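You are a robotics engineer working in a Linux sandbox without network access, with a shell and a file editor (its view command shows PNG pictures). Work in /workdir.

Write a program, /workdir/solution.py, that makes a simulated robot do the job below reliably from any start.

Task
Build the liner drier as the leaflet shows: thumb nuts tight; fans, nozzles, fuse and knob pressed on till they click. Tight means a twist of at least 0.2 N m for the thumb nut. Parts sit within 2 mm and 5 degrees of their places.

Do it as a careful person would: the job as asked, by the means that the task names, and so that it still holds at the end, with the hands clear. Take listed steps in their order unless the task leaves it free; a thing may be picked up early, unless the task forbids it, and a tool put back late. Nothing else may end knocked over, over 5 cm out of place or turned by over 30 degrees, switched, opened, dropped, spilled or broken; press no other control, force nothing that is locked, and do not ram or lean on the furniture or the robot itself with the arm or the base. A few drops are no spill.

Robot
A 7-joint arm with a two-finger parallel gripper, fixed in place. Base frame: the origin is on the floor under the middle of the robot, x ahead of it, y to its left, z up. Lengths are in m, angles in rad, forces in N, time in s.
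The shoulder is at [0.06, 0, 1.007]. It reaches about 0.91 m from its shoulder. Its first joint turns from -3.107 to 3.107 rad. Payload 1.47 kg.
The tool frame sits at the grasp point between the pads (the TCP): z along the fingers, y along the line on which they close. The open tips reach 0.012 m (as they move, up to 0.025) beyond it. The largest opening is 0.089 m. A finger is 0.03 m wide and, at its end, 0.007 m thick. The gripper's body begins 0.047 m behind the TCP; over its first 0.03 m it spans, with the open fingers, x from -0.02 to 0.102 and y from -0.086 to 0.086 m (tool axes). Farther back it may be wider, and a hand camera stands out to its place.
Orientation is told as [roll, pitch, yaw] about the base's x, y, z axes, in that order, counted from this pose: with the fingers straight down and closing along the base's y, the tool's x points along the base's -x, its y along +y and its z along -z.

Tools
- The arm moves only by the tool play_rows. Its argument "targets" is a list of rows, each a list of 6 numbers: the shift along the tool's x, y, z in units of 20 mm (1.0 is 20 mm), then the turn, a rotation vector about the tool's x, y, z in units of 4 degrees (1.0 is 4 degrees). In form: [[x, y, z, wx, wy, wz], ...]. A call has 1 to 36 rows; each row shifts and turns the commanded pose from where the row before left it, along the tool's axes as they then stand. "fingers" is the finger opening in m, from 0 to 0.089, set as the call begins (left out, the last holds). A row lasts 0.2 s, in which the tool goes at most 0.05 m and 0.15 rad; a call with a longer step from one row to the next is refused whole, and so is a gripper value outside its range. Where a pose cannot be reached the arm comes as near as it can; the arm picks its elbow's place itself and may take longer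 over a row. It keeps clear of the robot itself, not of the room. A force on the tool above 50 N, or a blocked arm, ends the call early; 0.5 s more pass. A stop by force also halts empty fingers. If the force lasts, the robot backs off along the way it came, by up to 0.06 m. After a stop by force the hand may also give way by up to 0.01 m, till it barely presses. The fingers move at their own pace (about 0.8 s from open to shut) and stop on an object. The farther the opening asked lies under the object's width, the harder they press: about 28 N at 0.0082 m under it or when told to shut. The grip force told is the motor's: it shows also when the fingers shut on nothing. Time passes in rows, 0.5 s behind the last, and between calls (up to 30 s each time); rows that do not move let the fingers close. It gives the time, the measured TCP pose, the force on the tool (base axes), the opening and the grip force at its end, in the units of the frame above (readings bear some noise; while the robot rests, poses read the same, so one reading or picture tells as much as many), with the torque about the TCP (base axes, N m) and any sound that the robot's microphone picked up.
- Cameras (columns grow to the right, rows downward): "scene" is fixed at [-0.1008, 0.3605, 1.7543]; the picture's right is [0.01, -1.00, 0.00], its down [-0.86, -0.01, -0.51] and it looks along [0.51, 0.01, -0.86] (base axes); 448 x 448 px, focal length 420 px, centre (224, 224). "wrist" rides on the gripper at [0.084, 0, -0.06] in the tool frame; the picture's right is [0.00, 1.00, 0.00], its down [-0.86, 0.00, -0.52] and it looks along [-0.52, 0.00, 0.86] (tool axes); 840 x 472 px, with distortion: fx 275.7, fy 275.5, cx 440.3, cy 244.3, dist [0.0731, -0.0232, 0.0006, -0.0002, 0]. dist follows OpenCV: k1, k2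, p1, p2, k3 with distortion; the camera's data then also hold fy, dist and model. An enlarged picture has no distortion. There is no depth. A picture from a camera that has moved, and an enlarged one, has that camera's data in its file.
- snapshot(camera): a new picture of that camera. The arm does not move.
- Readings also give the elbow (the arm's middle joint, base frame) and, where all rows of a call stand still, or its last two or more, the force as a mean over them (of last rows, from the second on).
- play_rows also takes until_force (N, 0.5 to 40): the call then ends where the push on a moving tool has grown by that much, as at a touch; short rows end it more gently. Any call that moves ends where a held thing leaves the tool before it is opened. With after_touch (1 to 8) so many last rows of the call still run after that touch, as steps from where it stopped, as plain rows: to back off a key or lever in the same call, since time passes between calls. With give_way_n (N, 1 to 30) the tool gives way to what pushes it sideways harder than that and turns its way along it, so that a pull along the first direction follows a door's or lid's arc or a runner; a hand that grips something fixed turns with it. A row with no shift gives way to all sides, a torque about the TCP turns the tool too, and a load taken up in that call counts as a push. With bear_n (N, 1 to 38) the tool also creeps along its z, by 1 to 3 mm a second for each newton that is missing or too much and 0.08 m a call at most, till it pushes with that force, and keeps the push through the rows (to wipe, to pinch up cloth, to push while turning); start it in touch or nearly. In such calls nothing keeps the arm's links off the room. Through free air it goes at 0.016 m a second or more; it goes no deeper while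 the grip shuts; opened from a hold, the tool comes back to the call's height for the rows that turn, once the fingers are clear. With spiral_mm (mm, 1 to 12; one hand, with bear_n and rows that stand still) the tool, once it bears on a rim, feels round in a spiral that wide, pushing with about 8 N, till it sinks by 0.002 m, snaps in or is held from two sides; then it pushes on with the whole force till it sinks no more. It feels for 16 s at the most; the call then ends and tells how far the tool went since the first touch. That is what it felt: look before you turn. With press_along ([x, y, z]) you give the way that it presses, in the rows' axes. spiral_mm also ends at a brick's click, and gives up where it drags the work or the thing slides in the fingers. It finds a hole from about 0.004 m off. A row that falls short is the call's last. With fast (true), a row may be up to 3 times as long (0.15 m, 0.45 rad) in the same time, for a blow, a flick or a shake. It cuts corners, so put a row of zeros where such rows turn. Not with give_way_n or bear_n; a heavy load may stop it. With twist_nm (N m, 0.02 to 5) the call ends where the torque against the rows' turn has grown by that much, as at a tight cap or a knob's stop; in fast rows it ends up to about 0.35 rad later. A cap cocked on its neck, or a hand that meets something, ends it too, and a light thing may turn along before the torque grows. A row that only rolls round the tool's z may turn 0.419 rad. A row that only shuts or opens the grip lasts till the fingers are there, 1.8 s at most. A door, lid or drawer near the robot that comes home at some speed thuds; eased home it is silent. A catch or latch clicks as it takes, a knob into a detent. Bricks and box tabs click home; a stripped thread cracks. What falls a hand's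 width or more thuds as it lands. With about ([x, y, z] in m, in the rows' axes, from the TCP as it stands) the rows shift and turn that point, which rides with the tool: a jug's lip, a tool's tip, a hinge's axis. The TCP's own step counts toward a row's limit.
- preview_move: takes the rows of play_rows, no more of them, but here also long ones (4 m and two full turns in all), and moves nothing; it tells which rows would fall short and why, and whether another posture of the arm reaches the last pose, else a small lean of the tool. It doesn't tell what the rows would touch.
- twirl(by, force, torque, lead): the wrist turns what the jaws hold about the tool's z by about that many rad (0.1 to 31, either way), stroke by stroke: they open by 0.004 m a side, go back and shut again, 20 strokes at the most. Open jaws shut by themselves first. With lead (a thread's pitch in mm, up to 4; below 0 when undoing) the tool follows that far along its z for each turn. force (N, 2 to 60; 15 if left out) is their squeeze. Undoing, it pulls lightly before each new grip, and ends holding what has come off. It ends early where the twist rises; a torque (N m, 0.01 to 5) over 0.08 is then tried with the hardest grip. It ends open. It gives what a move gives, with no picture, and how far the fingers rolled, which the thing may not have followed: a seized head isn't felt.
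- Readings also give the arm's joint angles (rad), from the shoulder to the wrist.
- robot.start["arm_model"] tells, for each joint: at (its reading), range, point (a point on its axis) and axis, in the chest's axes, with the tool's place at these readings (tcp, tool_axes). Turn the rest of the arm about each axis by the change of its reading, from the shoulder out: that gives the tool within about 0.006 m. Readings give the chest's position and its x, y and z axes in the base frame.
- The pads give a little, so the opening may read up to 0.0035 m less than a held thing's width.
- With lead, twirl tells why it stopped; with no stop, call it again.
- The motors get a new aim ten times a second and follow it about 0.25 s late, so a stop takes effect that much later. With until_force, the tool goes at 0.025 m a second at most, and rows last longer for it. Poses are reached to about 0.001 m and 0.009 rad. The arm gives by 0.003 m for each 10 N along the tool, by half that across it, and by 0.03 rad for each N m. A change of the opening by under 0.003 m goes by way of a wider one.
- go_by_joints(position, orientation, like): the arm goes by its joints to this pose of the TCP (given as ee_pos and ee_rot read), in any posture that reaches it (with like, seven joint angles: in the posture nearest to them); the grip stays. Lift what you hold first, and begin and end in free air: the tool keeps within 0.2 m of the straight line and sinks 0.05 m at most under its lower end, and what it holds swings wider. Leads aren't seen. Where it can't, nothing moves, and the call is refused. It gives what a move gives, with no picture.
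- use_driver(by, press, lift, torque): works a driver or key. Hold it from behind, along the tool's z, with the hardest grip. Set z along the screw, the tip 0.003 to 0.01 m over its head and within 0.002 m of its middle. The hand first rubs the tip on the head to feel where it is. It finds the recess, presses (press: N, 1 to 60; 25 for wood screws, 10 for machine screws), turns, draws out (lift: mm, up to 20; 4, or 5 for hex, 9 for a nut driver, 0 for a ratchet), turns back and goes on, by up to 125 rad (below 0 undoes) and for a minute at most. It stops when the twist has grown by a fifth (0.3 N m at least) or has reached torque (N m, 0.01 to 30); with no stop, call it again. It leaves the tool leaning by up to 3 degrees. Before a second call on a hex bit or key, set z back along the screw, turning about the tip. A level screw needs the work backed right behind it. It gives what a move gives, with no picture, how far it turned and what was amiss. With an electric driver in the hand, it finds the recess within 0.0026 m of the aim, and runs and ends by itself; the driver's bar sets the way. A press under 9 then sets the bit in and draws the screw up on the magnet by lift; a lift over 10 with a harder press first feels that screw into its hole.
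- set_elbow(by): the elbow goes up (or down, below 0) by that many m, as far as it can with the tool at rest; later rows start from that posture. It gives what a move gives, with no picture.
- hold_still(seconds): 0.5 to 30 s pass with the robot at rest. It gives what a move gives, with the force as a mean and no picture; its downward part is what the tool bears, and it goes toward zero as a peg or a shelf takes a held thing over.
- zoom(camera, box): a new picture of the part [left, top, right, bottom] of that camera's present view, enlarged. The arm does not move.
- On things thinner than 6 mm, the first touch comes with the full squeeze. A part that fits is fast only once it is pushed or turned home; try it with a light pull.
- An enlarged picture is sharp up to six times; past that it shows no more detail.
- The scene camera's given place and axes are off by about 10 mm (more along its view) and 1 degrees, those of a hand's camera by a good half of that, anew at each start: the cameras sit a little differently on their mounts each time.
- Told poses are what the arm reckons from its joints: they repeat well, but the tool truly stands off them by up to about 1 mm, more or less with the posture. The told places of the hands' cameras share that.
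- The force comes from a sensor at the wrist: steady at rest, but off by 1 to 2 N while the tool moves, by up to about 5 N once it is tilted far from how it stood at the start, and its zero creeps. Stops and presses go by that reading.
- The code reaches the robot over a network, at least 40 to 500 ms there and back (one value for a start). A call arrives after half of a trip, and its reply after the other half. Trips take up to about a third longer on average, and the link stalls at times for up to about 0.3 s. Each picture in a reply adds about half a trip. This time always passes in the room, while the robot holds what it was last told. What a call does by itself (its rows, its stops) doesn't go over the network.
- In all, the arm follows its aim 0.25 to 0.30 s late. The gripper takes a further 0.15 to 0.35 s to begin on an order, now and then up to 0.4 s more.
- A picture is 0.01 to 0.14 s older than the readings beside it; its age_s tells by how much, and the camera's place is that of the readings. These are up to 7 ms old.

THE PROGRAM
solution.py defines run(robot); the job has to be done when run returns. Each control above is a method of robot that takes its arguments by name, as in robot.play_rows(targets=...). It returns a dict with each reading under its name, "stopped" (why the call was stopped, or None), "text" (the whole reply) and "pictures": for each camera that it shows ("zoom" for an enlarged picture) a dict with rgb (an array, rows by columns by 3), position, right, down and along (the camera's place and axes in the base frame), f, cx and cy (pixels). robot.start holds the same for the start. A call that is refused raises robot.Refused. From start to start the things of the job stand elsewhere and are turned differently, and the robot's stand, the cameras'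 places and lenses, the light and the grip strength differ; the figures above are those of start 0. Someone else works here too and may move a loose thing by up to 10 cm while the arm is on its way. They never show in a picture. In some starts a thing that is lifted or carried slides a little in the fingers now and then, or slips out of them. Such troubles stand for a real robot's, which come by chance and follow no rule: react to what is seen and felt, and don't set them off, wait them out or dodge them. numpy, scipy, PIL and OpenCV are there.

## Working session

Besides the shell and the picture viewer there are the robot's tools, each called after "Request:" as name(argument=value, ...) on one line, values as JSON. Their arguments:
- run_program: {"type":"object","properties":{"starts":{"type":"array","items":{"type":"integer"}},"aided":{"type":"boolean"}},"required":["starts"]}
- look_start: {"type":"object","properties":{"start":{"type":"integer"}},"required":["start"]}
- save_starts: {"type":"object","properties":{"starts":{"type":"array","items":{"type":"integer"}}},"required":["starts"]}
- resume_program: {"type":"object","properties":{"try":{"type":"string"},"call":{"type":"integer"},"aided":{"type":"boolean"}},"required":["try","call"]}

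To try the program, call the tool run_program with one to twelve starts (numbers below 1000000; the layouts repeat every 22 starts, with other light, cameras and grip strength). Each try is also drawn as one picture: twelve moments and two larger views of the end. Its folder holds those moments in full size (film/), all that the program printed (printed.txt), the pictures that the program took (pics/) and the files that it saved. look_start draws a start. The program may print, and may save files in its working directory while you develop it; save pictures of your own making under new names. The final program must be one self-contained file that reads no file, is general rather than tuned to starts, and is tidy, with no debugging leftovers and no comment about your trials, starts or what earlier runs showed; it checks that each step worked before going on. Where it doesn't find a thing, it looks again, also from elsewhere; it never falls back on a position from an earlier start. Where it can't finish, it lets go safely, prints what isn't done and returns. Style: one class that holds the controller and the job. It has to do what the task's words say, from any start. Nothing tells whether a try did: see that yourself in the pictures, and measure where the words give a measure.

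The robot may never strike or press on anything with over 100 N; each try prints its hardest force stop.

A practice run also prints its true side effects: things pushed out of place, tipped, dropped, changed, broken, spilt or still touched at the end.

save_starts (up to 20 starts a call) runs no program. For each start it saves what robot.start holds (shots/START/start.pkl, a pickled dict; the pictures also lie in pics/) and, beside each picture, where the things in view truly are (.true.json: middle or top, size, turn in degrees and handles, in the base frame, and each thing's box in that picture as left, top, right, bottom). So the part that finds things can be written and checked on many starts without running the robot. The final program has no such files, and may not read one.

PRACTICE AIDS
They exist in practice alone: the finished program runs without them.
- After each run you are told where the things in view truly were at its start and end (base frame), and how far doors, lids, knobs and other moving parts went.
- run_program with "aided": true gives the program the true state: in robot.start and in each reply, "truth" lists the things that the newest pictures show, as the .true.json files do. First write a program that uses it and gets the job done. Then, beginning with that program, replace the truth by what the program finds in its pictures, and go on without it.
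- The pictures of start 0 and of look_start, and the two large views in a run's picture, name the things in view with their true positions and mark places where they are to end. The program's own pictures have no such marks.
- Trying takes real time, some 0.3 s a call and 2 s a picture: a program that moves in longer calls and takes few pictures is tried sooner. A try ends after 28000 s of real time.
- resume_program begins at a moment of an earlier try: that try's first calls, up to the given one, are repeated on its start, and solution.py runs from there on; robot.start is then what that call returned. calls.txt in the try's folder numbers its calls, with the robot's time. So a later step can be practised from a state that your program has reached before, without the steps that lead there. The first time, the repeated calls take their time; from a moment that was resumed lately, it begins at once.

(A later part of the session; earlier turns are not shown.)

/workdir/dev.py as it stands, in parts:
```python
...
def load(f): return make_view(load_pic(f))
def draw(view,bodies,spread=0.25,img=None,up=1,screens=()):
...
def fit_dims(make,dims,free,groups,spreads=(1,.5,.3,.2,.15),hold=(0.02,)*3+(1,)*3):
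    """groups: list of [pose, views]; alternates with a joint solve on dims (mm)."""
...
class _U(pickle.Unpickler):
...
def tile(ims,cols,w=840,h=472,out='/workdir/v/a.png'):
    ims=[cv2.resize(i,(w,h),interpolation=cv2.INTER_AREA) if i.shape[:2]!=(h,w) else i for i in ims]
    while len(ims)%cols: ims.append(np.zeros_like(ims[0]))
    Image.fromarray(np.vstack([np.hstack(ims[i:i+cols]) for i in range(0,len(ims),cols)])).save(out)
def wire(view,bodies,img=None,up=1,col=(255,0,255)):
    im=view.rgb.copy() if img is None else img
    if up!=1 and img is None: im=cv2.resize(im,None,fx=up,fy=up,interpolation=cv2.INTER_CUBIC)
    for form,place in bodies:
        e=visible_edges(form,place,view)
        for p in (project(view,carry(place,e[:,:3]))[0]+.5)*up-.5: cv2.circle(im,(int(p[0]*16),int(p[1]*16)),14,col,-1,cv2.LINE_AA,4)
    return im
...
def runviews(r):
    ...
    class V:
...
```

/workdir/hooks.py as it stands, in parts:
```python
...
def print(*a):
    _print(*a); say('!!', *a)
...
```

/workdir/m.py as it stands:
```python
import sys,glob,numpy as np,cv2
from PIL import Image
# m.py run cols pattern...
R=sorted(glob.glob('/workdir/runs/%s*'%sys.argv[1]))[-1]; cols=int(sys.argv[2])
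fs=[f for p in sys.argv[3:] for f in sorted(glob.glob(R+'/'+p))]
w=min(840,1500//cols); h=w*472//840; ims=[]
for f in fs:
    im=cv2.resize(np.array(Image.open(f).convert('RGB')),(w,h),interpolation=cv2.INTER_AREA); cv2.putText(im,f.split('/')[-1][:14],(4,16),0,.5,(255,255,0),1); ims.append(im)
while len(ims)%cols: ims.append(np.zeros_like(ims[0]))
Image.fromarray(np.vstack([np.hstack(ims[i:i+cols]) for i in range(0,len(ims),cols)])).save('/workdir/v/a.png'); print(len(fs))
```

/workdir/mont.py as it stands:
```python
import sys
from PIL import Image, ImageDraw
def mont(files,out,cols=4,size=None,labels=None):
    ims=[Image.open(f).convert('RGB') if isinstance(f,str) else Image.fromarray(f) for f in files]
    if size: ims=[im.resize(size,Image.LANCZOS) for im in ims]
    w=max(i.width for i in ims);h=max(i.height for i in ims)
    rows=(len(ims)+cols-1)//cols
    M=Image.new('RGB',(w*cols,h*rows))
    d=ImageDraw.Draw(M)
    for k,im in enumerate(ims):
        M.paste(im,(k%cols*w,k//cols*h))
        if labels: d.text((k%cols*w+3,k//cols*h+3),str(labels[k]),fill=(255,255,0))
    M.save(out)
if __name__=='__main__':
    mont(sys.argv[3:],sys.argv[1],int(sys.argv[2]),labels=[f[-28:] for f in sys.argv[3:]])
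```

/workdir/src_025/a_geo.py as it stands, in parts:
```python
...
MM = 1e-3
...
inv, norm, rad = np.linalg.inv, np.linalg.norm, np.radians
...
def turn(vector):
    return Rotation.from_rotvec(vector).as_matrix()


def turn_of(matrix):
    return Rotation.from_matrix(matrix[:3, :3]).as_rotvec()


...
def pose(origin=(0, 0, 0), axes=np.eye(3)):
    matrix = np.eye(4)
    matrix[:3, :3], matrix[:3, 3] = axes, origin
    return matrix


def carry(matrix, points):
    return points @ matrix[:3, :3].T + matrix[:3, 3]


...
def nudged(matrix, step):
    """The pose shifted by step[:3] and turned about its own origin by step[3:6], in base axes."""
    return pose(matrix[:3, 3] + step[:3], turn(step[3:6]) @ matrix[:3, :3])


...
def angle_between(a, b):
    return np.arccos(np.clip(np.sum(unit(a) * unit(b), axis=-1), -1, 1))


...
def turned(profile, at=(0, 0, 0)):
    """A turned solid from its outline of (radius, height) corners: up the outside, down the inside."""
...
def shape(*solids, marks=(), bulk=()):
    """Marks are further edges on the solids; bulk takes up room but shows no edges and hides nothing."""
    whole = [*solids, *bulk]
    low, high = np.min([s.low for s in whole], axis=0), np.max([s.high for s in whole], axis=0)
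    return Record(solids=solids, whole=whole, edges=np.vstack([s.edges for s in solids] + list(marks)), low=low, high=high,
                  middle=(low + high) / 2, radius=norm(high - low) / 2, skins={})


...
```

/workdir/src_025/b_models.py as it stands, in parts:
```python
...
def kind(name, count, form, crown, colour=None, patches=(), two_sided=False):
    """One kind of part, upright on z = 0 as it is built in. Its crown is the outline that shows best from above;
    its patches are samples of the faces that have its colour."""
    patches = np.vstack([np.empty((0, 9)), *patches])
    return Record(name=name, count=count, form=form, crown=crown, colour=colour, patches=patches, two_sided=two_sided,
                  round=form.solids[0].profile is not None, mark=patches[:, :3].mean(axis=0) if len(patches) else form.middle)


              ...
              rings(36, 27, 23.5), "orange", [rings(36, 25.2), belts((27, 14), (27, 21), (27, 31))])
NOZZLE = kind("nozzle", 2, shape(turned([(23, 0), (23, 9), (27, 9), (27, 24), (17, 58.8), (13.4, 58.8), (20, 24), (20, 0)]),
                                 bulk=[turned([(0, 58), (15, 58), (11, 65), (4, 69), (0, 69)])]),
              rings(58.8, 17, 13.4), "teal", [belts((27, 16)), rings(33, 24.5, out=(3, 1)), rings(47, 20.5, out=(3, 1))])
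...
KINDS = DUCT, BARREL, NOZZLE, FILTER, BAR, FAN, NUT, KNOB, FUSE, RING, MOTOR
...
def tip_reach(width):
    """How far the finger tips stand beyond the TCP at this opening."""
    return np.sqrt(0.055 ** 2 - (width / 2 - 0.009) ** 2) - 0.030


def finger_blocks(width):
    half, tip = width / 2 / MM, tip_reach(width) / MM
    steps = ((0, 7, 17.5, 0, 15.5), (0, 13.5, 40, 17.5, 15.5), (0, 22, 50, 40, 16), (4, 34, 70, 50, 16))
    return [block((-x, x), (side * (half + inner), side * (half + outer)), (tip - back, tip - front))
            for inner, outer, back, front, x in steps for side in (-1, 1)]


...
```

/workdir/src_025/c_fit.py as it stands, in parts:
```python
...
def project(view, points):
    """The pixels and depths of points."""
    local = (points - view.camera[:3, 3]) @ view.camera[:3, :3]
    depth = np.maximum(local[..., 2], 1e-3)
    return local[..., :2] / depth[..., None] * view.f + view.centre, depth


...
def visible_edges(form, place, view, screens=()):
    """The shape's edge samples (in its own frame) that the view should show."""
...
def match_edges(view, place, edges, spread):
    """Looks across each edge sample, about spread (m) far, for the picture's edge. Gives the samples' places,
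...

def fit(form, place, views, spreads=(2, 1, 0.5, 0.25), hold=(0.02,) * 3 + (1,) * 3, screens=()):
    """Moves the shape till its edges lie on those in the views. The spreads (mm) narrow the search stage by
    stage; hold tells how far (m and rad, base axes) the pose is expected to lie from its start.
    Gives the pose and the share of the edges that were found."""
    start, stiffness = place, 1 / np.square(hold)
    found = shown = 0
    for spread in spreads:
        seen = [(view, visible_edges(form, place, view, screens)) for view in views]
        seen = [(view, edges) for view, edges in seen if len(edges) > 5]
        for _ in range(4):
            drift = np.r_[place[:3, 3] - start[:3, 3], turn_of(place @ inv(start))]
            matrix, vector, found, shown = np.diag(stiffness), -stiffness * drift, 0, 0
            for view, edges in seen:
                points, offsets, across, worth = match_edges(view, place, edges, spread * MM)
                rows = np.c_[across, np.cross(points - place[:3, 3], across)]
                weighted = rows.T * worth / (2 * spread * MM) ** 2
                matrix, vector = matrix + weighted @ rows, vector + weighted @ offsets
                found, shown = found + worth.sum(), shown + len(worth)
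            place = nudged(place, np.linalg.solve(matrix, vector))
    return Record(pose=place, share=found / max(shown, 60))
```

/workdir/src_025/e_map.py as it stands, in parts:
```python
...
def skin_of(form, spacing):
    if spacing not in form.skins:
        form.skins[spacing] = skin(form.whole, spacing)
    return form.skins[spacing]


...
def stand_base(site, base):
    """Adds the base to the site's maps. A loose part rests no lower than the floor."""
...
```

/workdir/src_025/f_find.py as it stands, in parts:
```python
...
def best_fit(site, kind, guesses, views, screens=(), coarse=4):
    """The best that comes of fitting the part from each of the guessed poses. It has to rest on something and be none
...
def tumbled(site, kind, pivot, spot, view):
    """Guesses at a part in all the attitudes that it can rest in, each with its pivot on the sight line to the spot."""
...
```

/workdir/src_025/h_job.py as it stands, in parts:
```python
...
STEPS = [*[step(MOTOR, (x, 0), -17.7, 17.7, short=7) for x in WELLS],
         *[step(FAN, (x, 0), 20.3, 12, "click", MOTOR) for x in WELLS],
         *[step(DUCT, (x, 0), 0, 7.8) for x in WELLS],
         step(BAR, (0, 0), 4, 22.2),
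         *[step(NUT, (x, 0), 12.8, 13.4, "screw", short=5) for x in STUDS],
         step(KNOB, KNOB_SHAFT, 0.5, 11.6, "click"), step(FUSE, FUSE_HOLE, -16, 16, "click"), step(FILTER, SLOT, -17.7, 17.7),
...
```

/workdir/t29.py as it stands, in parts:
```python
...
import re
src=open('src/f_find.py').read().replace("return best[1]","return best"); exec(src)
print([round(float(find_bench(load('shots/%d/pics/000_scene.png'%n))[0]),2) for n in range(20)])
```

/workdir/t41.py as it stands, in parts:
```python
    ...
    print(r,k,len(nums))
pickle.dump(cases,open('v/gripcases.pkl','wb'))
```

```bash
cd /workdir && python3 - <<'E'
import re
p='src/c_fit.py'; s=open(p).read()
old=s[s.index('def fit(form'):]
new='''def fit(form, place, views, spreads=(2, 1, 0.5, 0.25), hold=(0.02,) * 3 + (1,) * 3, screens=()):
    """Moves the shape till its edges lie on those in the views. The spreads (mm) narrow the search stage by
    stage; hold tells how far (m and rad, base axes) the pose is expected to lie from its start.
    Gives the pose, how much of its edges was found, and what share of them that is."""
    start, stiffness = place, 1 / np.square(hold)
    for spread in spreads:
        seen = [(view, visible_edges(form, place, view, screens)) for view in views]
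        seen = [(view, edges) for view, edges in seen if len(edges) > 5]
        for _ in range(4):
            drift = np.r_[place[:3, 3] - start[:3, 3], turn_of(place @ inv(start))]
            matrix, vector = np.diag(stiffness), -stiffness * drift
            matches = [match_edges(view, place, edges, spread * MM) for view, edges in seen]
            for points, offsets, across, worth in matches:
                rows = np.c_[across, np.cross(points - place[:3, 3], across)]
                weighted = rows.T * worth / (2 * spread * MM) ** 2
                matrix, vector = matrix + weighted @ rows, vector + weighted @ offsets
            place = nudged(place, np.linalg.solve(matrix, vector))
    counts = [(sparseness(view, points), worth) for (view, _), (points, _, _, worth) in zip(seen, matches)]
    found, shown = sum(weight @ worth for weight, worth in counts), sum(weight.sum() for weight, _ in counts)
    return Record(pose=place, found=found, share=found / max(shown, 50))


'''
sp='''def sparseness(view, points):
    """A weight for each edge sample, such that those which fall on one spot of the picture count as one."""
    pixels, depth = project(view, points)
    spots = np.rint(pixels * depth.mean() / view.f / 0.002) @ [1, 10000]
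    _, which, crowd = np.unique(spots, return_inverse=True, return_counts=True)
    return 1 / crowd[which]


'''
s=s.replace(old,sp+new); open(p,'w').write(s)
p='src/f_find.py'; s=open(p).read()
s=s.rstrip('\n')+'''


def fit_held(form, place, view, width, down, exact):
    """The pose in the tool's frame of a part that was held at this place, and may since have slid down or swung."""
    points = carry(place, skin_of(form, 0.003))
    gap = np.linalg.norm(np.maximum(np.abs(points - [0, 0, tip_reach(width) - 0.018]) - [0.015, 1, 0.018], 0), axis=1) + width / 2 - np.abs(points[:, 1])
    pivot = points[gap < gap.min() + 0.001].mean(axis=0)
    guesses = [pose(pivot + down * [slide, 0, slide]) @ pose(axes=turn(Y * angle)) @ pose(-pivot) @ place
               for slide in (0, 0.004, 0.008, 0.012, -0.004) for angle in rad([0, -12, 12, -25, 25, -40, 40, -55, 55])]
    hold = np.array([0.001, 0.0005, 0.001, 0.02, 0.03, 0.02]) * (1 if exact else 8)
    rough = sorted((fit(form, guess, [view], (2, 1), 2 * hold) for guess in guesses), key=lambda result: -result.found * result.share)
    same, *others = [fit(form, guess, [view], (1, 0.5, 0.25, 0.15), hold) for guess in [place] + [result.pose for result in rough[:4]]]
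    best = max(others, key=lambda result: result.found * result.share)
    return best if best.found * best.share > 1.3 * same.found * same.share else same


'''
open(p,'w').write(s)
E
cat > t42.py <<'E'
from dev import *
import re
C=pickle.load(open('v/gripcases.pkl','rb')); sel=sys.argv[1:]; cur=None; ims=[]; res=[]
for c in C:
    if sel and not any((c['run']+':%d'%c['n']).endswith(s) or s=='all' or s==STEPS[c['step']].kind.name or (s=='SLID' and 'SLID' in c['log']) for s in sel): continue
    if cur!=c['run']: V,st=runviews(c['run']); cur=c['run']
    v=V[c['n']]; k=STEPS[c['step']].kind; down=-v.tool[2,:3]; v.camera=inv(v.tool)@v.camera; v.screens=[(shape(*finger_blocks(c['w'])),np.eye(4))]
    place=inv(c['grip']); t0=time.time(); r=fit_held(k.form,place,v,c['w'],down,not c['loose'])
    d=(carry(r.pose,k.form.middle)-carry(place,k.form.middle))*1000; t=np.degrees(turn_of(r.pose@c['grip']))
    big=np.abs(d).max()>2.5 or np.abs(t).max()>4 or r.share<0.4
    res.append((k.name,r.share,float(c['log'].split()[2])))
    if big or 'SLID' in c['log']:
        print(c['run'][4:],c['n'],k.name[:6],'L'*c['loose'],'%.2f f%d'%(r.share,r.found),d.round(1),t.round(),'|',c['log'][:60],flush=True)
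        im=wire(v,[(k.form,r.pose)]); cv2.putText(im,'%s:%d'%(c['run'][4:],c['n']),(5,30),0,1,(255,255,0),2); ims.append(im)
for k in KINDS:
    a=np.array([x[1:] for x in res if x[0]==k.name])
    if len(a): print(k.name,len(a),'new',np.percentile(a[:,0],[0,10,50]).round(2),'old',np.percentile(a[:,1],[0,10,50]).round(2))
pickle.dump(ims,open('v/ims.pkl','wb'))
if ims: tile(ims[:24],4,400,225)
E
export OMP_NUM_THREADS=1; time python3 t42.py SLID
```

```text
start27 342 filter  0.75 f105 [ 0.7  0.4 -0.3] [0. 2. 0.] | SLID share 0.74 [4. 0.1 6.7] [0.3 22.2 -0.5]
start27 378 filter  0.67 f89 [1.3 0.4 1.2] [-0. -0.  0.] | SLID share 0.84 [5.6 0.3 1.9] [0.4 22.8 0.6]
start27 380 filter  0.77 f105 [1.2 0.4 1.4] [ 0. -0.  1.] | SLID share 0.77 [-3.2 -0. 6.6] [0.1 0.3 -0.1]
start27 406 filter  0.72 f101 [-0.1  0.3  0.3] [ 1. -0.  0.] | SLID share 0.70 [5.8 0.1 7.9] [0.3 25. -0.2]
start34 373 filter  0.78 f102 [ 0.4 -0.  -0.3] [-1.  0. -0.] | SLID share 0.74 [2.5 0.1 6.4] [0.5 21.3 0. ]
start34 418 filter  0.75 f100 [ 0.4 -0.   0.1] [-0. -0. -0.] | SLID share 0.79 [4.1 0.1 5.7] [0.1 21.8 0.3]
start34 448 filter  0.65 f80 [-0.6 -0.4 -1.1] [-0.  0. -0.] | SLID share 0.80 [-2.1 -0.2 8.8] [-0.4 20.1 -0.2]
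start34 476 filter  0.69 f92 [0.7 0.  0.8] [-0. -3. -0.] | SLID share 0.74 [0.9 -0. 6.7] [0.2 20.6 -0. ]
start35 346 filter  0.72 f92 [ 0.2 -0.5  0.1] [-1.  1. -1.] | SLID share 0.89 [11.2 0.2 14. ] [0.2 25.1 0.2]
start35 517 nozzle L 0.21 f40 [ 7.6 -1.8 23.8] [ 1. 41.  3.] | SLID share 0.21 [1.7 0. 13.3] [-2.3 -15.5 2.4]
start35 520 nozzle L 0.20 f40 [-4.6  2.8 16.9] [-2.  3. -4.] | SLID share 0.33 [-3.2 -0.2 11.1] [-1. 10.1 -0.1]
start39 389 filter  0.54 f35 [-0.6 -0.1  0.2] [-0. -0.  0.] | SLID share 0.78 [-1.3 0.2 3.1] [-0.6 1.6 -0.7]
start40 410 filter  0.55 f84 [-1.5 -0.6  3.1] [-0. -2. -0.] | SLID share 0.55 [-1.8 1. 3.5] [0.3 -0.2 0.2]
start46 331 filter  0.78 f109 [ 0.1 -0.5  0.4] [-0.  0. -0.] | SLID share 0.87 [1.7 -0. 9.3] [-0.3 22.9 0.1]
start51 320 thumb  L 0.52 f25 [-1.  -0.5  0.1] [0. 1. 0.] | SLID share 0.56 [-3. 0.1 3. ] [0.4 5.4 0.4]
start51 322 thumb  L 0.59 f29 [-0.7 -0.4 -0.2] [0. 1. 0.] | SLID share 0.65 [3. -0. -2.2] [-0.1 -4.8 -0.2]
start52 108 fan  0.52 f73 [-1.9  0.2 -3.7] [-0.  1.  0.] | SLID share 0.49 [0.1 -0.4 -4.8] [0.1 2.1 0. ]
start23 432 filter  0.61 f81 [ 0.9 -0.1 -1.2] [ -0. -11.   0.] | SLID share 0.58 [-4.4 0.7 0.6] [-0.1 -9.9 -0.3]
start23 539 nozzle  0.64 f95 [ 0.7 -0.2 11.1] [-1.  1.  0.] | SLID share 0.65 [-0.2 0.9 10.5] [-0.9 1. 0. ]
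start33 552 filter  0.27 f34 [-0.4  0.1 -0.1] [-0. -1.  0.] | SLID share 0.29 [-4.8 0.1 -4. ] [-0.8 -12.6 -0.7]
start33 569 filter  0.77 f95 [ 0.7 -0.4  3.1] [-1.  4. -1.] | SLID share 0.75 [-1.4 -0.1 8.1] [-0.1 20.5 -0.3]
start38 214 clamp  L 0.71 f98 [1.2 0.6 1.3] [ 5. -1.  2.] | SLID share 0.69 [0.2 0. -0. ] [4.3 -0.4 1.8]
start19 359 filter  0.79 f98 [-0.3  0.1 -0.3] [0. 0. 1.] | SLID share 0.78 [-2. -0. 9.8] [-0. 20.6 -0.1]
nozzle 3 new [0.2  0.21 0.21] old [0.21 0.23 0.33]
filter 16 new [0.27 0.55 0.72] old [0.29 0.56 0.76]
clamp bar 1 new [0.71 0.71 0.71] old [0.69 0.69 0.69]
fan 1 new [0.52 0.52 0.52] old [0.49 0.49 0.49]
thumb nut 2 new [0.52 0.53 0.56] old [0.56 0.57 0.6 ]
real	0m15.312s
user	0m14.355s
sys	0m0.395s
```

View /workdir/v/a.png

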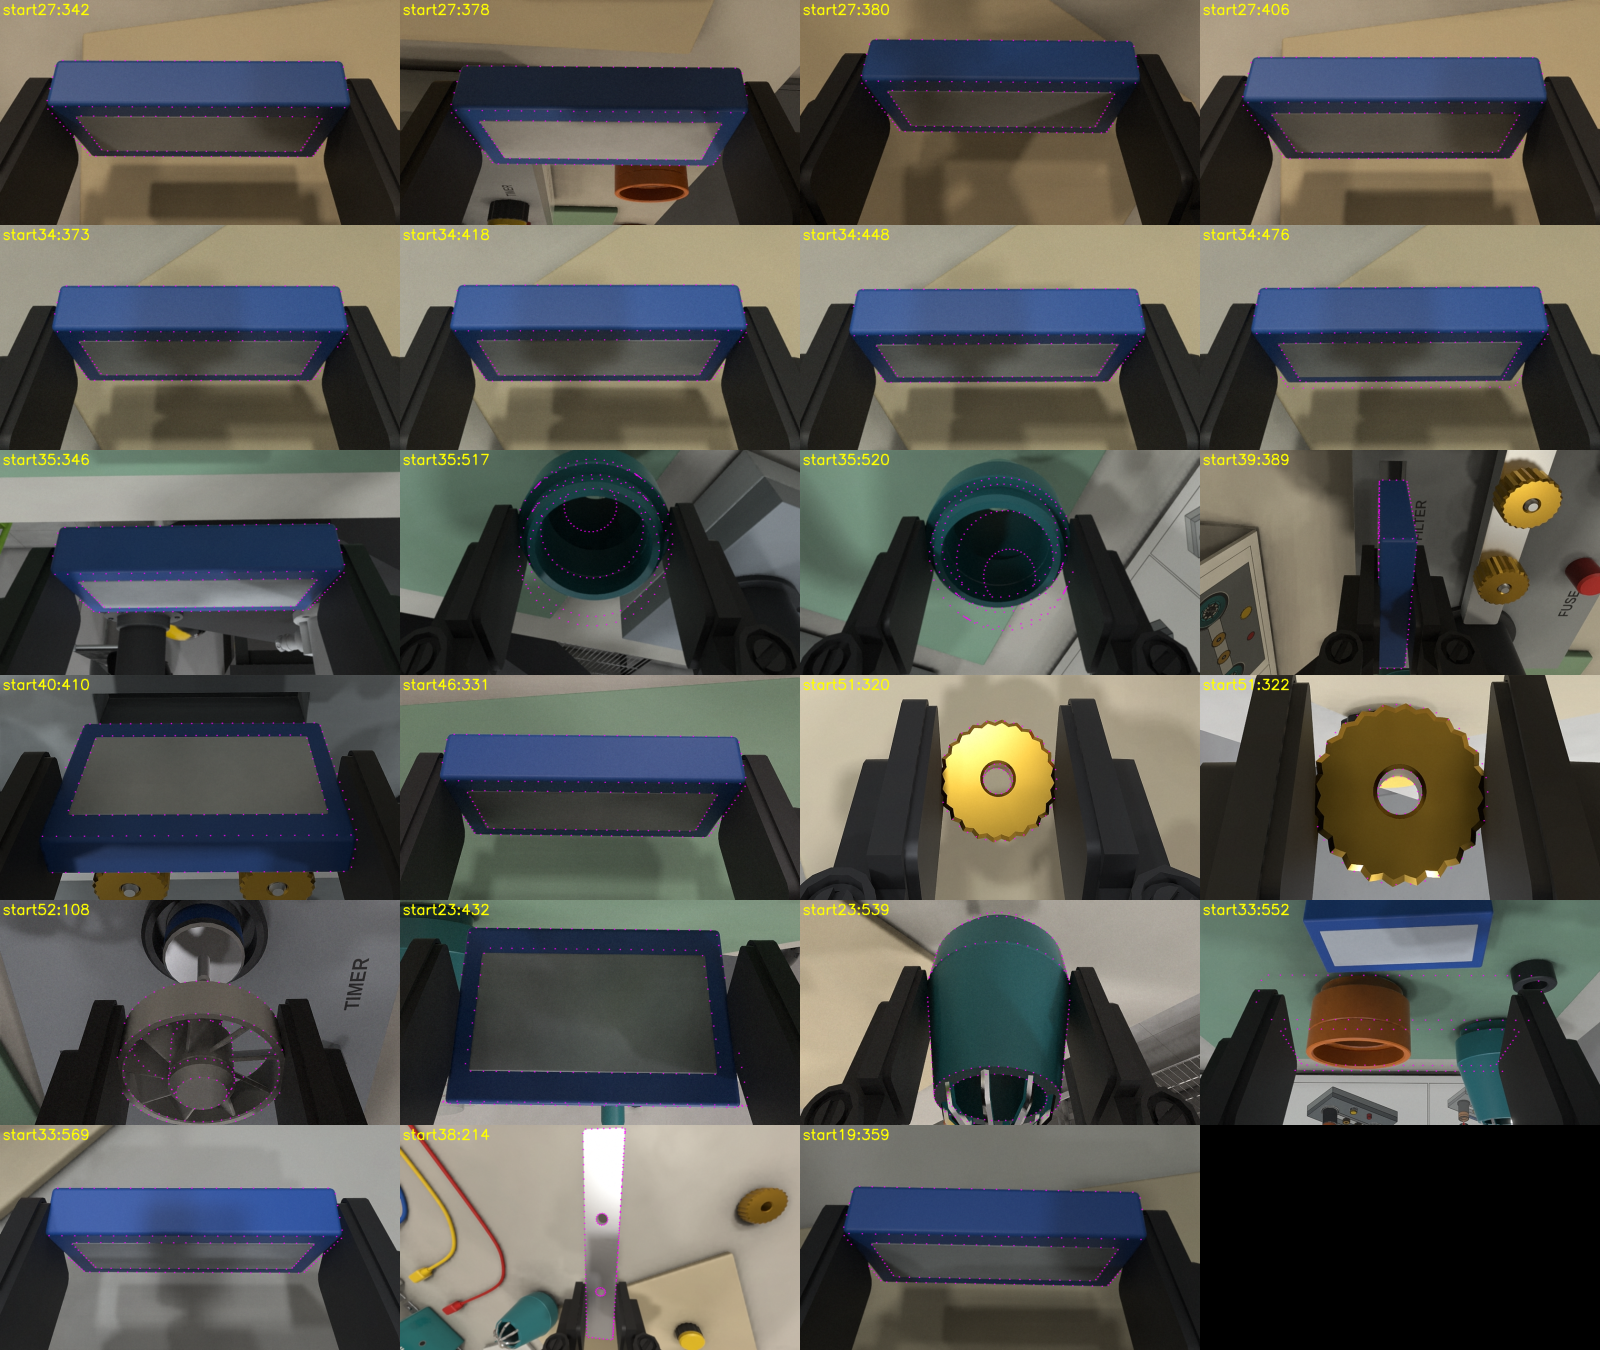

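```bash
cd /workdir && cat > t43.py <<'E'
from dev import *
V,st=runviews('025_start35'); site=Record(bench=st['site'][0],bare_floor=st['site'][1],bare_fixed=st['site'][2]); stand_base(site,st['site'][3])
P=[p for k,p in st['loose'] if k=='nozzle'][0]
v=[V[510],V[512]]
r=fit(NOZZLE.form,P,v,(3,2,1,.5,.3)); print(r.share,r.pose[:3,3],np.degrees(angle_between(r.pose[:3,2],Z)))
def make(z0,rs,z1,z2,ri,zi,ri2,z3,r3):
    return shape(turned([(rs,z0),(rs,z1),(27,z1),(27,z2),(r3,z3),(13.4,z3),(ri2,zi),(ri,z0)]))
G=[[r.pose,v]]
c=np.array([0.219,0.558,0.779]); v2=[V[533],V[539],V[541],V[553]]
g=tumbled(site,NOZZLE,NOZZLE.form.middle,c,v2[0]); b=best_fit(site,NOZZLE,g,v2); print(b.share); G.append([b.pose,v2])
d=fit_dims(make,dict(z0=1,rs=23,z1=9,z2=24,ri=20,zi=10,ri2=20,z3=58.8,r3=17),['z0','rs','z1','ri','zi'],G,(2,1.5,1,.5,.3,.2))
f=make(**d)
ims=[draw(x,[(f,G[0][0])],.4) for x in v]+[draw(x,[(f,G[1][0])],.4) for x in v2[1:3]]
tile(ims,2,800,450)
E
python3 t43.py
```

```text
0.43110122278191393 [0.3851 0.4345 0.7796] 103.000145953808
0.27371143287528965
{'z0': (1.06, 0.21), 'rs': (22.99, 0.07), 'z1': (9.09, 0.25), 'ri': (18.79, 0.06), 'zi': (10.71, 0.21)}
```

View /workdir/v/a.png

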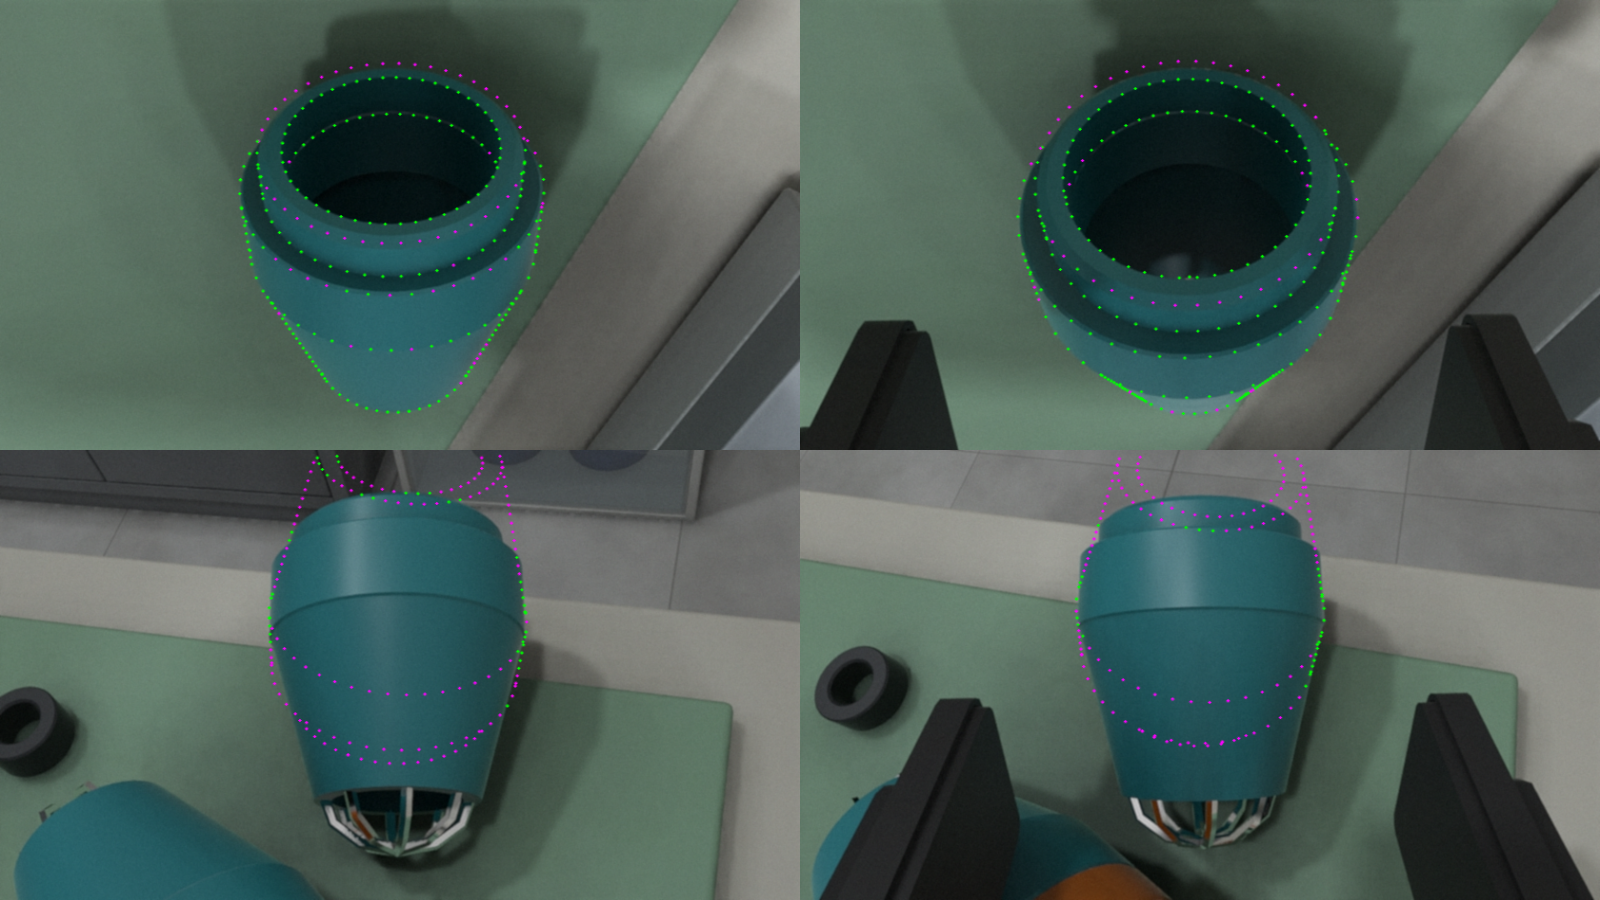

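```bash
cd /workdir && cat > t43.py <<'E'
from dev import *
V,st=runviews('025_start35'); site=Record(bench=st['site'][0],bare_floor=st['site'][1],bare_fixed=st['site'][2]); stand_base(site,st['site'][3])
P=[p for k,p in st['loose'] if k=='nozzle'][0]
v=[V[510],V[512]]
r=fit(NOZZLE.form,P,v,(3,2,1,.5,.3))
def make(z0,rc,zc,z1,z2,ri,zi,zj,z3,r3):
    return shape(turned([(rc,z0),(23,zc),(23,z1),(27,z1),(27,z2),(r3,z3),(13.4,z3),(ri,zj),(ri,zi),(ri,z0)]))
G=[[r.pose,v]]
c=np.array([0.219,0.558,0.779]); v2=[V[533],V[539],V[541],V[553]]
g=tumbled(site,NOZZLE,np.zeros(3),c,v2[0]); b=best_fit(site,NOZZLE,g,v2); print(b.share); G.append([b.pose,v2])
d=fit_dims(make,dict(z0=1,rc=21.3,zc=3,z1=9,z2=24,ri=18.8,zi=10.7,zj=24,z3=58.8,r3=17),['z0','rc','zc','z1','ri','zi','zj'],G,(1,.5,.3,.2))
f=make(**d)
ims=[draw(x,[(f,G[0][0])],.4) for x in v]+[draw(x,[(f,G[1][0])],.4) for x in v2[1:3]]
# brute force in-hand
c=[c for c in pickle.load(open('v/gripcases.pkl','rb')) if c['run'].endswith('35') and c['n'] in (517,520)]
for c in c:
    x=V[c['n']]; x.camera=inv(x.tool)@x.camera; x.screens=[(shape(*finger_blocks(c['w'])),np.eye(4))]; place=inv(c['grip']); pv=carry(place,Z*.0165)
    rs=[(fit(f,pose(pv+[dx,0,dz])@pose(axes=turn(Y*rad(a)))@pose(-pv)@place,[x],(2,1,.5,.25),(0.01,0.001,0.01,0.04,.3,.04))) for dx in (-.008,0,.008) for dz in (-.006,0,.006,.012,.018) for a in range(-70,71,10)]
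    b=max(rs,key=lambda r:r.found*r.share); print(b.share,b.found,(carry(b.pose,Z*.0165)-pv)*1000,np.degrees(turn_of(b.pose@c['grip'])),'pivot',pv*1000,'down',-x.tool[2,:3]); ims.append(draw(x,[(f,b.pose)],.4))
tile(ims,2,700,393)
E
python3 t43.py
```

```text
0.7600931214307828
{'z0': (0.64, 0.08), 'rc': (21.43, 0.07), 'zc': (2.06, 0.09), 'z1': (9.02, 0.08), 'ri': (18.79, 0.05), 'zi': (9.45, 0.14), 'zj': (24.18, 0.16)}
0.7276712364897402 167.36438439264023 [ 1.0038 -0.4907 19.0673] [-0.5279 56.6228 -0.6405] pivot [0.6426 0.     6.1512] down [0.0718 0.002  0.9974]
0.707961007429711 171.32656379799008 [ 0.8914 -0.5151 19.1473] [-0.3362 56.5211 -0.5771] pivot [0.6426 0.     6.1512] down [-0.1975  0.0414  0.9794]
```

View /workdir/v/a.png

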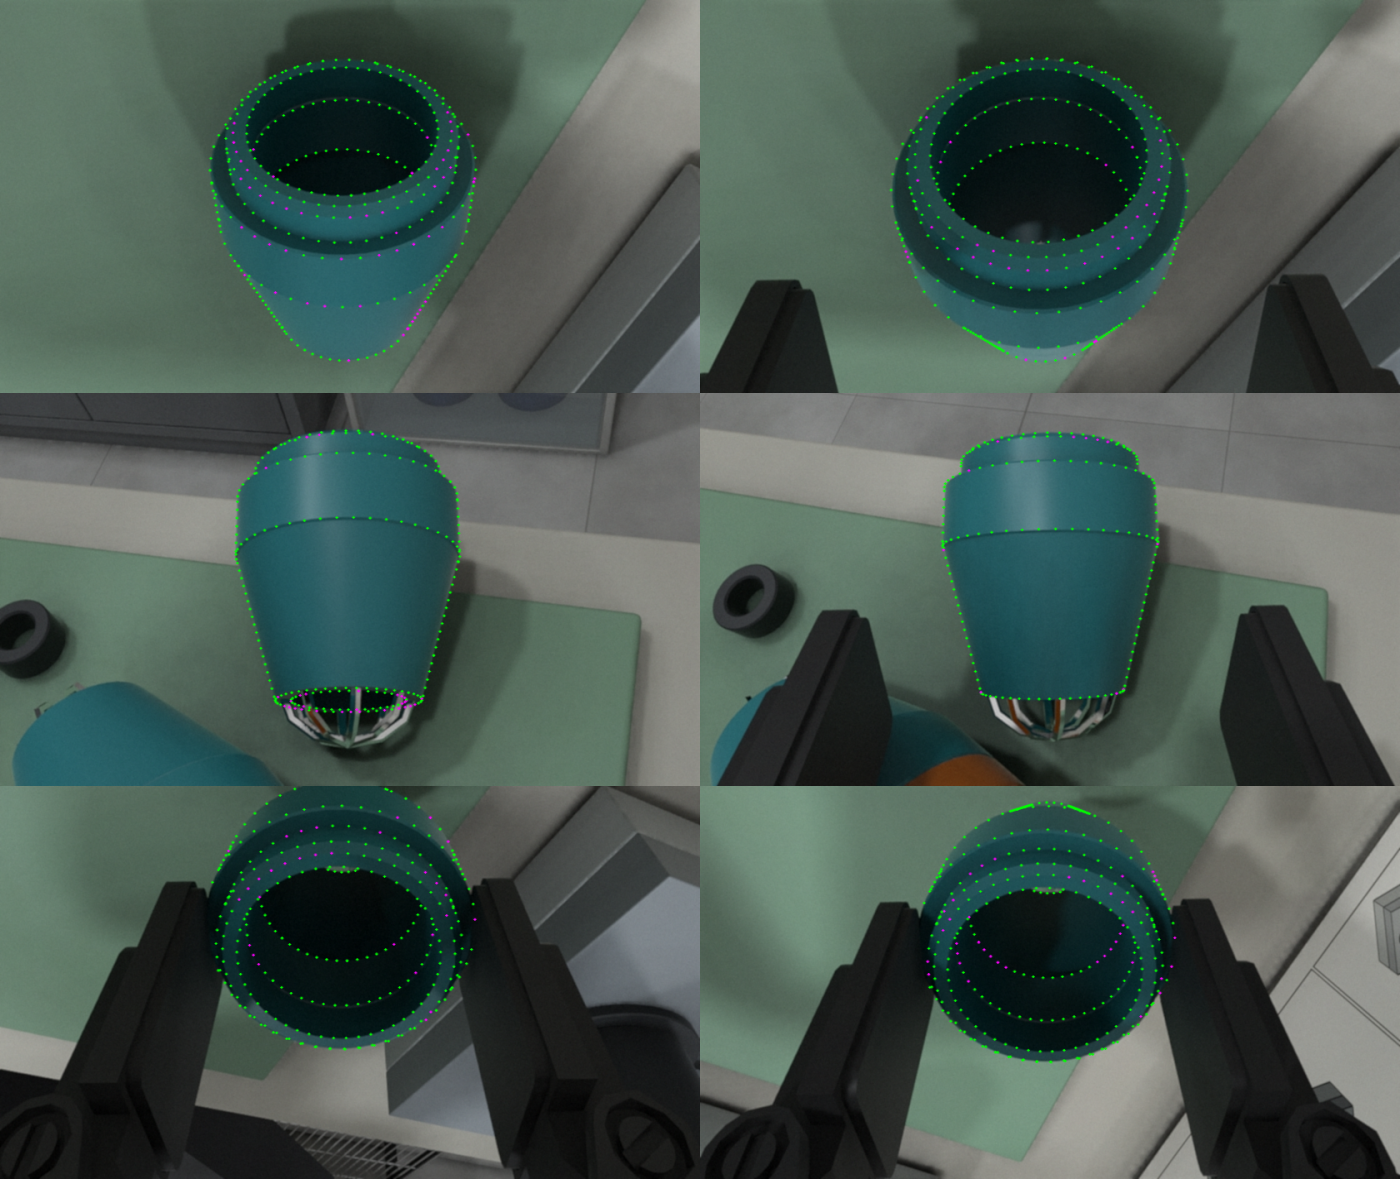

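```bash
cd /workdir && python3 - <<'E'
p='src/b_models.py'; s=open(p).read()
s=s.replace('''shape(turned([(23, 0), (23, 9), (27, 9), (27, 24), (17, 58.8), (13.4, 58.8), (20, 24), (20, 0)]),
''','''shape(turned([(21.4, 0.6), (23, 2.1), (23, 9), (27, 9), (27, 24), (17, 58.8), (13.4, 58.8),
                                         (18.8, 24.2), (18.8, 9.4), (18.8, 0.6)]),
''')
open(p,'w').write(s)
p='src/f_find.py'; s=open(p).read()
s=s.replace("for slide in (0, 0.004, 0.008, 0.012, -0.004) for angle in rad([0, -12, 12, -25, 25, -40, 40, -55, 55])]","for slide in np.arange(-0.004, 0.021, 0.004) for angle in rad(np.arange(-70, 71, 14))]")
open(p,'w').write(s)
E
export OMP_NUM_THREADS=1; python3 t42.py 35:517 35:520; tail -22 runs/025_start35/log.txt | cut -c1-150; (time python3 t42.py all > v/t42.txt) 2>&1 | grep real; cat v/t42.txt | cut -c1-150
```

```text
start35 517 nozzle L 0.66 f153 [14.  -0.2 30.6] [-1. 57.  0.] | SLID share 0.21 [1.7 0. 13.3] [-2.3 -15.5 2.4]
start35 520 nozzle L 0.24 f61 [ 8.5 -0.9 35.1] [ 1. 67.  4.] | SLID share 0.33 [-3.2 -0.2 11.1] [-1. 10.1 -0.1]
nozzle 2 new [0.24 0.28 0.45] old [0.21 0.22 0.27]
inspect HOME filt share 0.63 [-0.4 -1.6 -0.6] tilt 2.4
base [0.29 -0.74 0.05] [0.1 0.3 -0. ]
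inspect NOT heat share 0.03 [-0.26 -1.32 -0.6 ] [-0.6 0.1 0.1] tilt 0.7
base [0.29 -0.74 0.05] [0.1 0.3 -0. ]
inspect HOME heat share 0.53 [-0.9 -0.6 -0. ] tilt 1.4
base [0.29 -0.74 0.05] [0.1 0.3 -0. ]
inspect NOT nozz share 0.00 [0.2 -0.94 1.01] [-1. 1.3 0. ] tilt 1.6
base [0.29 -0.74 0.05] [0.1 0.3 -0. ]
inspect HOME nozz share 0.53 [-0.3 -1. 0.6] tilt 0.6
base [-0.32 -0.54 -0.08] [-0.2 0.1 -0. ]
inspect HOME thum share 0.57 [-0.2 -0.4 -0.3] tilt 1.9
base [-0.29 -0.55 -0.02] [-0.1 0.1 -0. ]
LOW base share 0.46
inspect NOT heat share 0.02 [-0.81 -1.34 -0.98] [1. 0.4 -0.1] tilt 1.0
base [0. -0.25 0.03] [-0. -0.2 -0.1]
inspect HOME heat share 0.45 [0. -1.9 -0.8] tilt 4.3
base [-0.11 -0.17 0.35] [-0.1 -0.1 -0.1]
inspect NOT nozz share 0.01 [-0.98 -0.63 -5.11] [1.2 2.5 -0.1] tilt 2.6
base [-0.11 -0.37 -0.17] [0.1 -0.2 -0.1]
inspect NOT nozz share 0.01 [0.32 0.17 -9. ] [2.1 -1.8 -0.1] tilt 2.7
!! Not in place: nozzle.
end cpu 173
Still running in the background as job /tmp/bash_jobs.1000/01ec2f6fc8cd (pid 8309).
```

```bash
cd /workdir && python3 m.py 025_start35 3 'o062[5-9]*.jpg' 'o06[34]*.jpg' 'film/11*'; cp v/a.png v/b.png
```

```text
8
```

View /workdir/v/b.png

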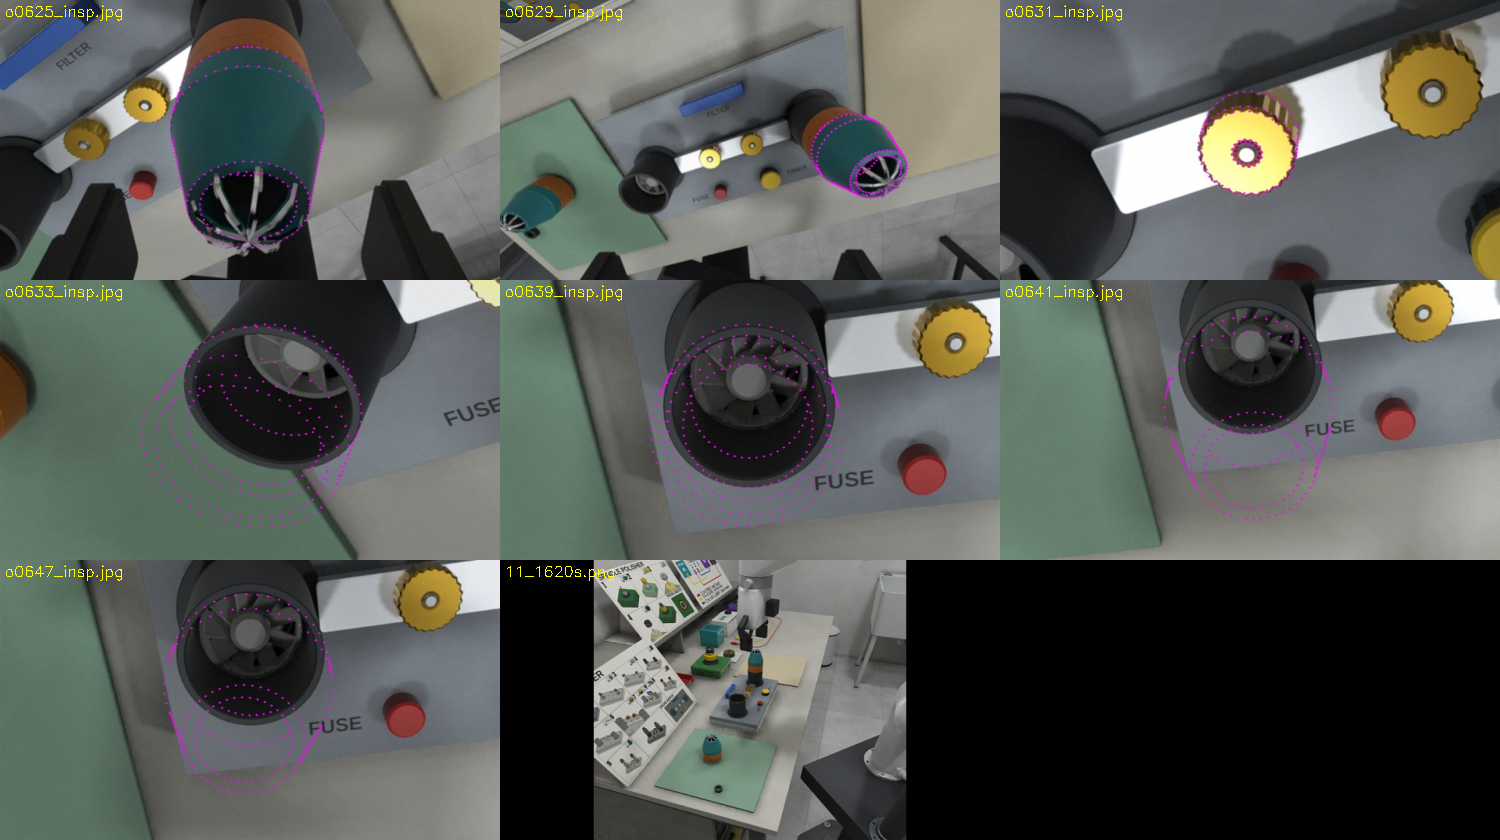

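```bash
cd /workdir && cut -c1-150 v/t42.txt | grep -v 'filter  0.[67]'; cat /tmp/bash_jobs.1000/01ec2f6fc8cd/stdout | grep real
```

```text
start27 544 nozzle  0.55 f84 [0.1 0.5 2.6] [ 0. -0. -0.] | grip share 0.55 [0. -0. 1.] [-0.2 -0.5 0. ]
start35 370 filter  0.58 f86 [-1.3 -0.7 -0.6] [ 0. -8.  0.] | grip share 0.53 [0.2 -0.6 0.9] [-0.1 -0.2 0. ]
start35 517 nozzle L 0.66 f153 [14.  -0.2 30.6] [-1. 57.  0.] | SLID share 0.21 [1.7 0. 13.3] [-2.3 -15.5 2.4]
start35 520 nozzle L 0.24 f61 [ 8.5 -0.9 35.1] [ 1. 67.  4.] | SLID share 0.33 [-3.2 -0.2 11.1] [-1. 10.1 -0.1]
start39 215 thumb   0.40 f32 [-0.5 -0.2  0. ] [ 0.  1. -0.] | grip share 0.53 [-0.8 0.1 0.2] [0.4 0.2 -0. ]
start39 389 filter  0.54 f35 [-0.6 -0.1  0.2] [-0. -0.  0.] | SLID share 0.78 [-1.3 0.2 3.1] [-0.6 1.6 -0.7]
start40 393 filter  0.54 f74 [-2.4 -0.8 -0.2] [ 0. -6. -0.] | grip share 0.51 [-0.2 0.4 -0.9] [0.1 0.1 0.1]
start40 410 filter  0.55 f84 [-1.5 -0.6  3.1] [-0. -2. -0.] | SLID share 0.55 [-1.8 1. 3.5] [0.3 -0.2 0.2]
start51 232 thumb   0.62 f44 [-3.2 -0.2  2.8] [-1. -1.  1.] | grip share 0.62 [-1.3 -0.1 -0.2] [-1.3 -0.6 0.7]
start51 320 thumb  L 0.52 f25 [-1.  -0.5  0.1] [0. 1. 0.] | SLID share 0.56 [-3. 0.1 3. ] [0.4 5.4 0.4]
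start51 322 thumb  L 0.59 f29 [-0.7 -0.4 -0.2] [0. 1. 0.] | SLID share 0.65 [3. -0. -2.2] [-0.1 -4.8 -0.2]
start52 108 fan  0.52 f73 [-1.9  0.2 -3.7] [-0.  1.  0.] | SLID share 0.49 [0.1 -0.4 -4.8] [0.1 2.1 0. ]
start23 224 duct  0.59 f114 [ 2.6 -0.1 -1.2] [ 0. -0.  0.] | grip share 0.60 [0.9 0.3 -1.2] [0. -0.3 -0. ]
start23 227 duct  0.61 f118 [ 2.6 -0.1 -1.2] [ 0. -0. -0.] | grip share 0.62 [-0.2 0.4 0.1] [-0. 0.1 -0. ]
start23 539 nozzle  0.67 f99 [ 0.8 -0.2 11.1] [-1.  1.  0.] | SLID share 0.65 [-0.2 0.9 10.5] [-0.9 1. 0. ]
start23 542 nozzle  0.63 f88 [ 0.8 -0.2 11. ] [-1.  1.  0.] | grip share 0.60 [-0. -0.6 0.1] [0. 0.1 0. ]
start33 552 filter  0.27 f34 [-0.4  0.1 -0.1] [-0. -1.  0.] | SLID share 0.29 [-4.8 0.1 -4. ] [-0.8 -12.6 -0.7]
start33 569 filter  0.58 f73 [3.6 1.6 0.5] [0. 5. 1.] | SLID share 0.75 [-1.4 -0.1 8.1] [-0.1 20.5 -0.3]
start38 214 clamp  L 0.71 f98 [1.2 0.6 1.3] [ 5. -1.  2.] | SLID share 0.69 [0.2 0. -0. ] [4.3 -0.4 1.8]
start38 217 clamp  L 0.77 f103 [1.4 0.6 0.8] [ 4. -1.  2.] | grip share 0.76 [0.2 0.2 -0.5] [-0.1 0. 0. ]
start19 384 filter  0.55 f81 [-1.4  0.3 -0. ] [-0. -5.  0.] | grip share 0.55 [0.3 0.3 -0.6] [-0.2 0.3 -0.2]
duct 60 new [0.48 0.51 0.56] old [0.49 0.53 0.57]
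heater barrel 58 new [0.42 0.47 0.52] old [0.42 0.46 0.52]
nozzle 78 new [0.24 0.56 0.62] old [0.21 0.51 0.58]
filter 115 new [0.27 0.54 0.68] old [0.29 0.53 0.7 ]
clamp bar 31 new [0.56 0.61 0.7 ] old [0.55 0.61 0.69]
fan 63 new [0.43 0.46 0.51] old [0.42 0.46 0.51]
thumb nut 90 new [0.4  0.43 0.48] old [0.46 0.51 0.54]
knob 33 new [0.61 0.65 0.68] old [0.63 0.66 0.7 ]
fuse 44 new [0.53 0.61 0.68] old [0.58 0.65 0.7 ]
motor 86 new [0.56 0.64 0.68] old [0.62 0.64 0.69]
real	9m45.543s
```

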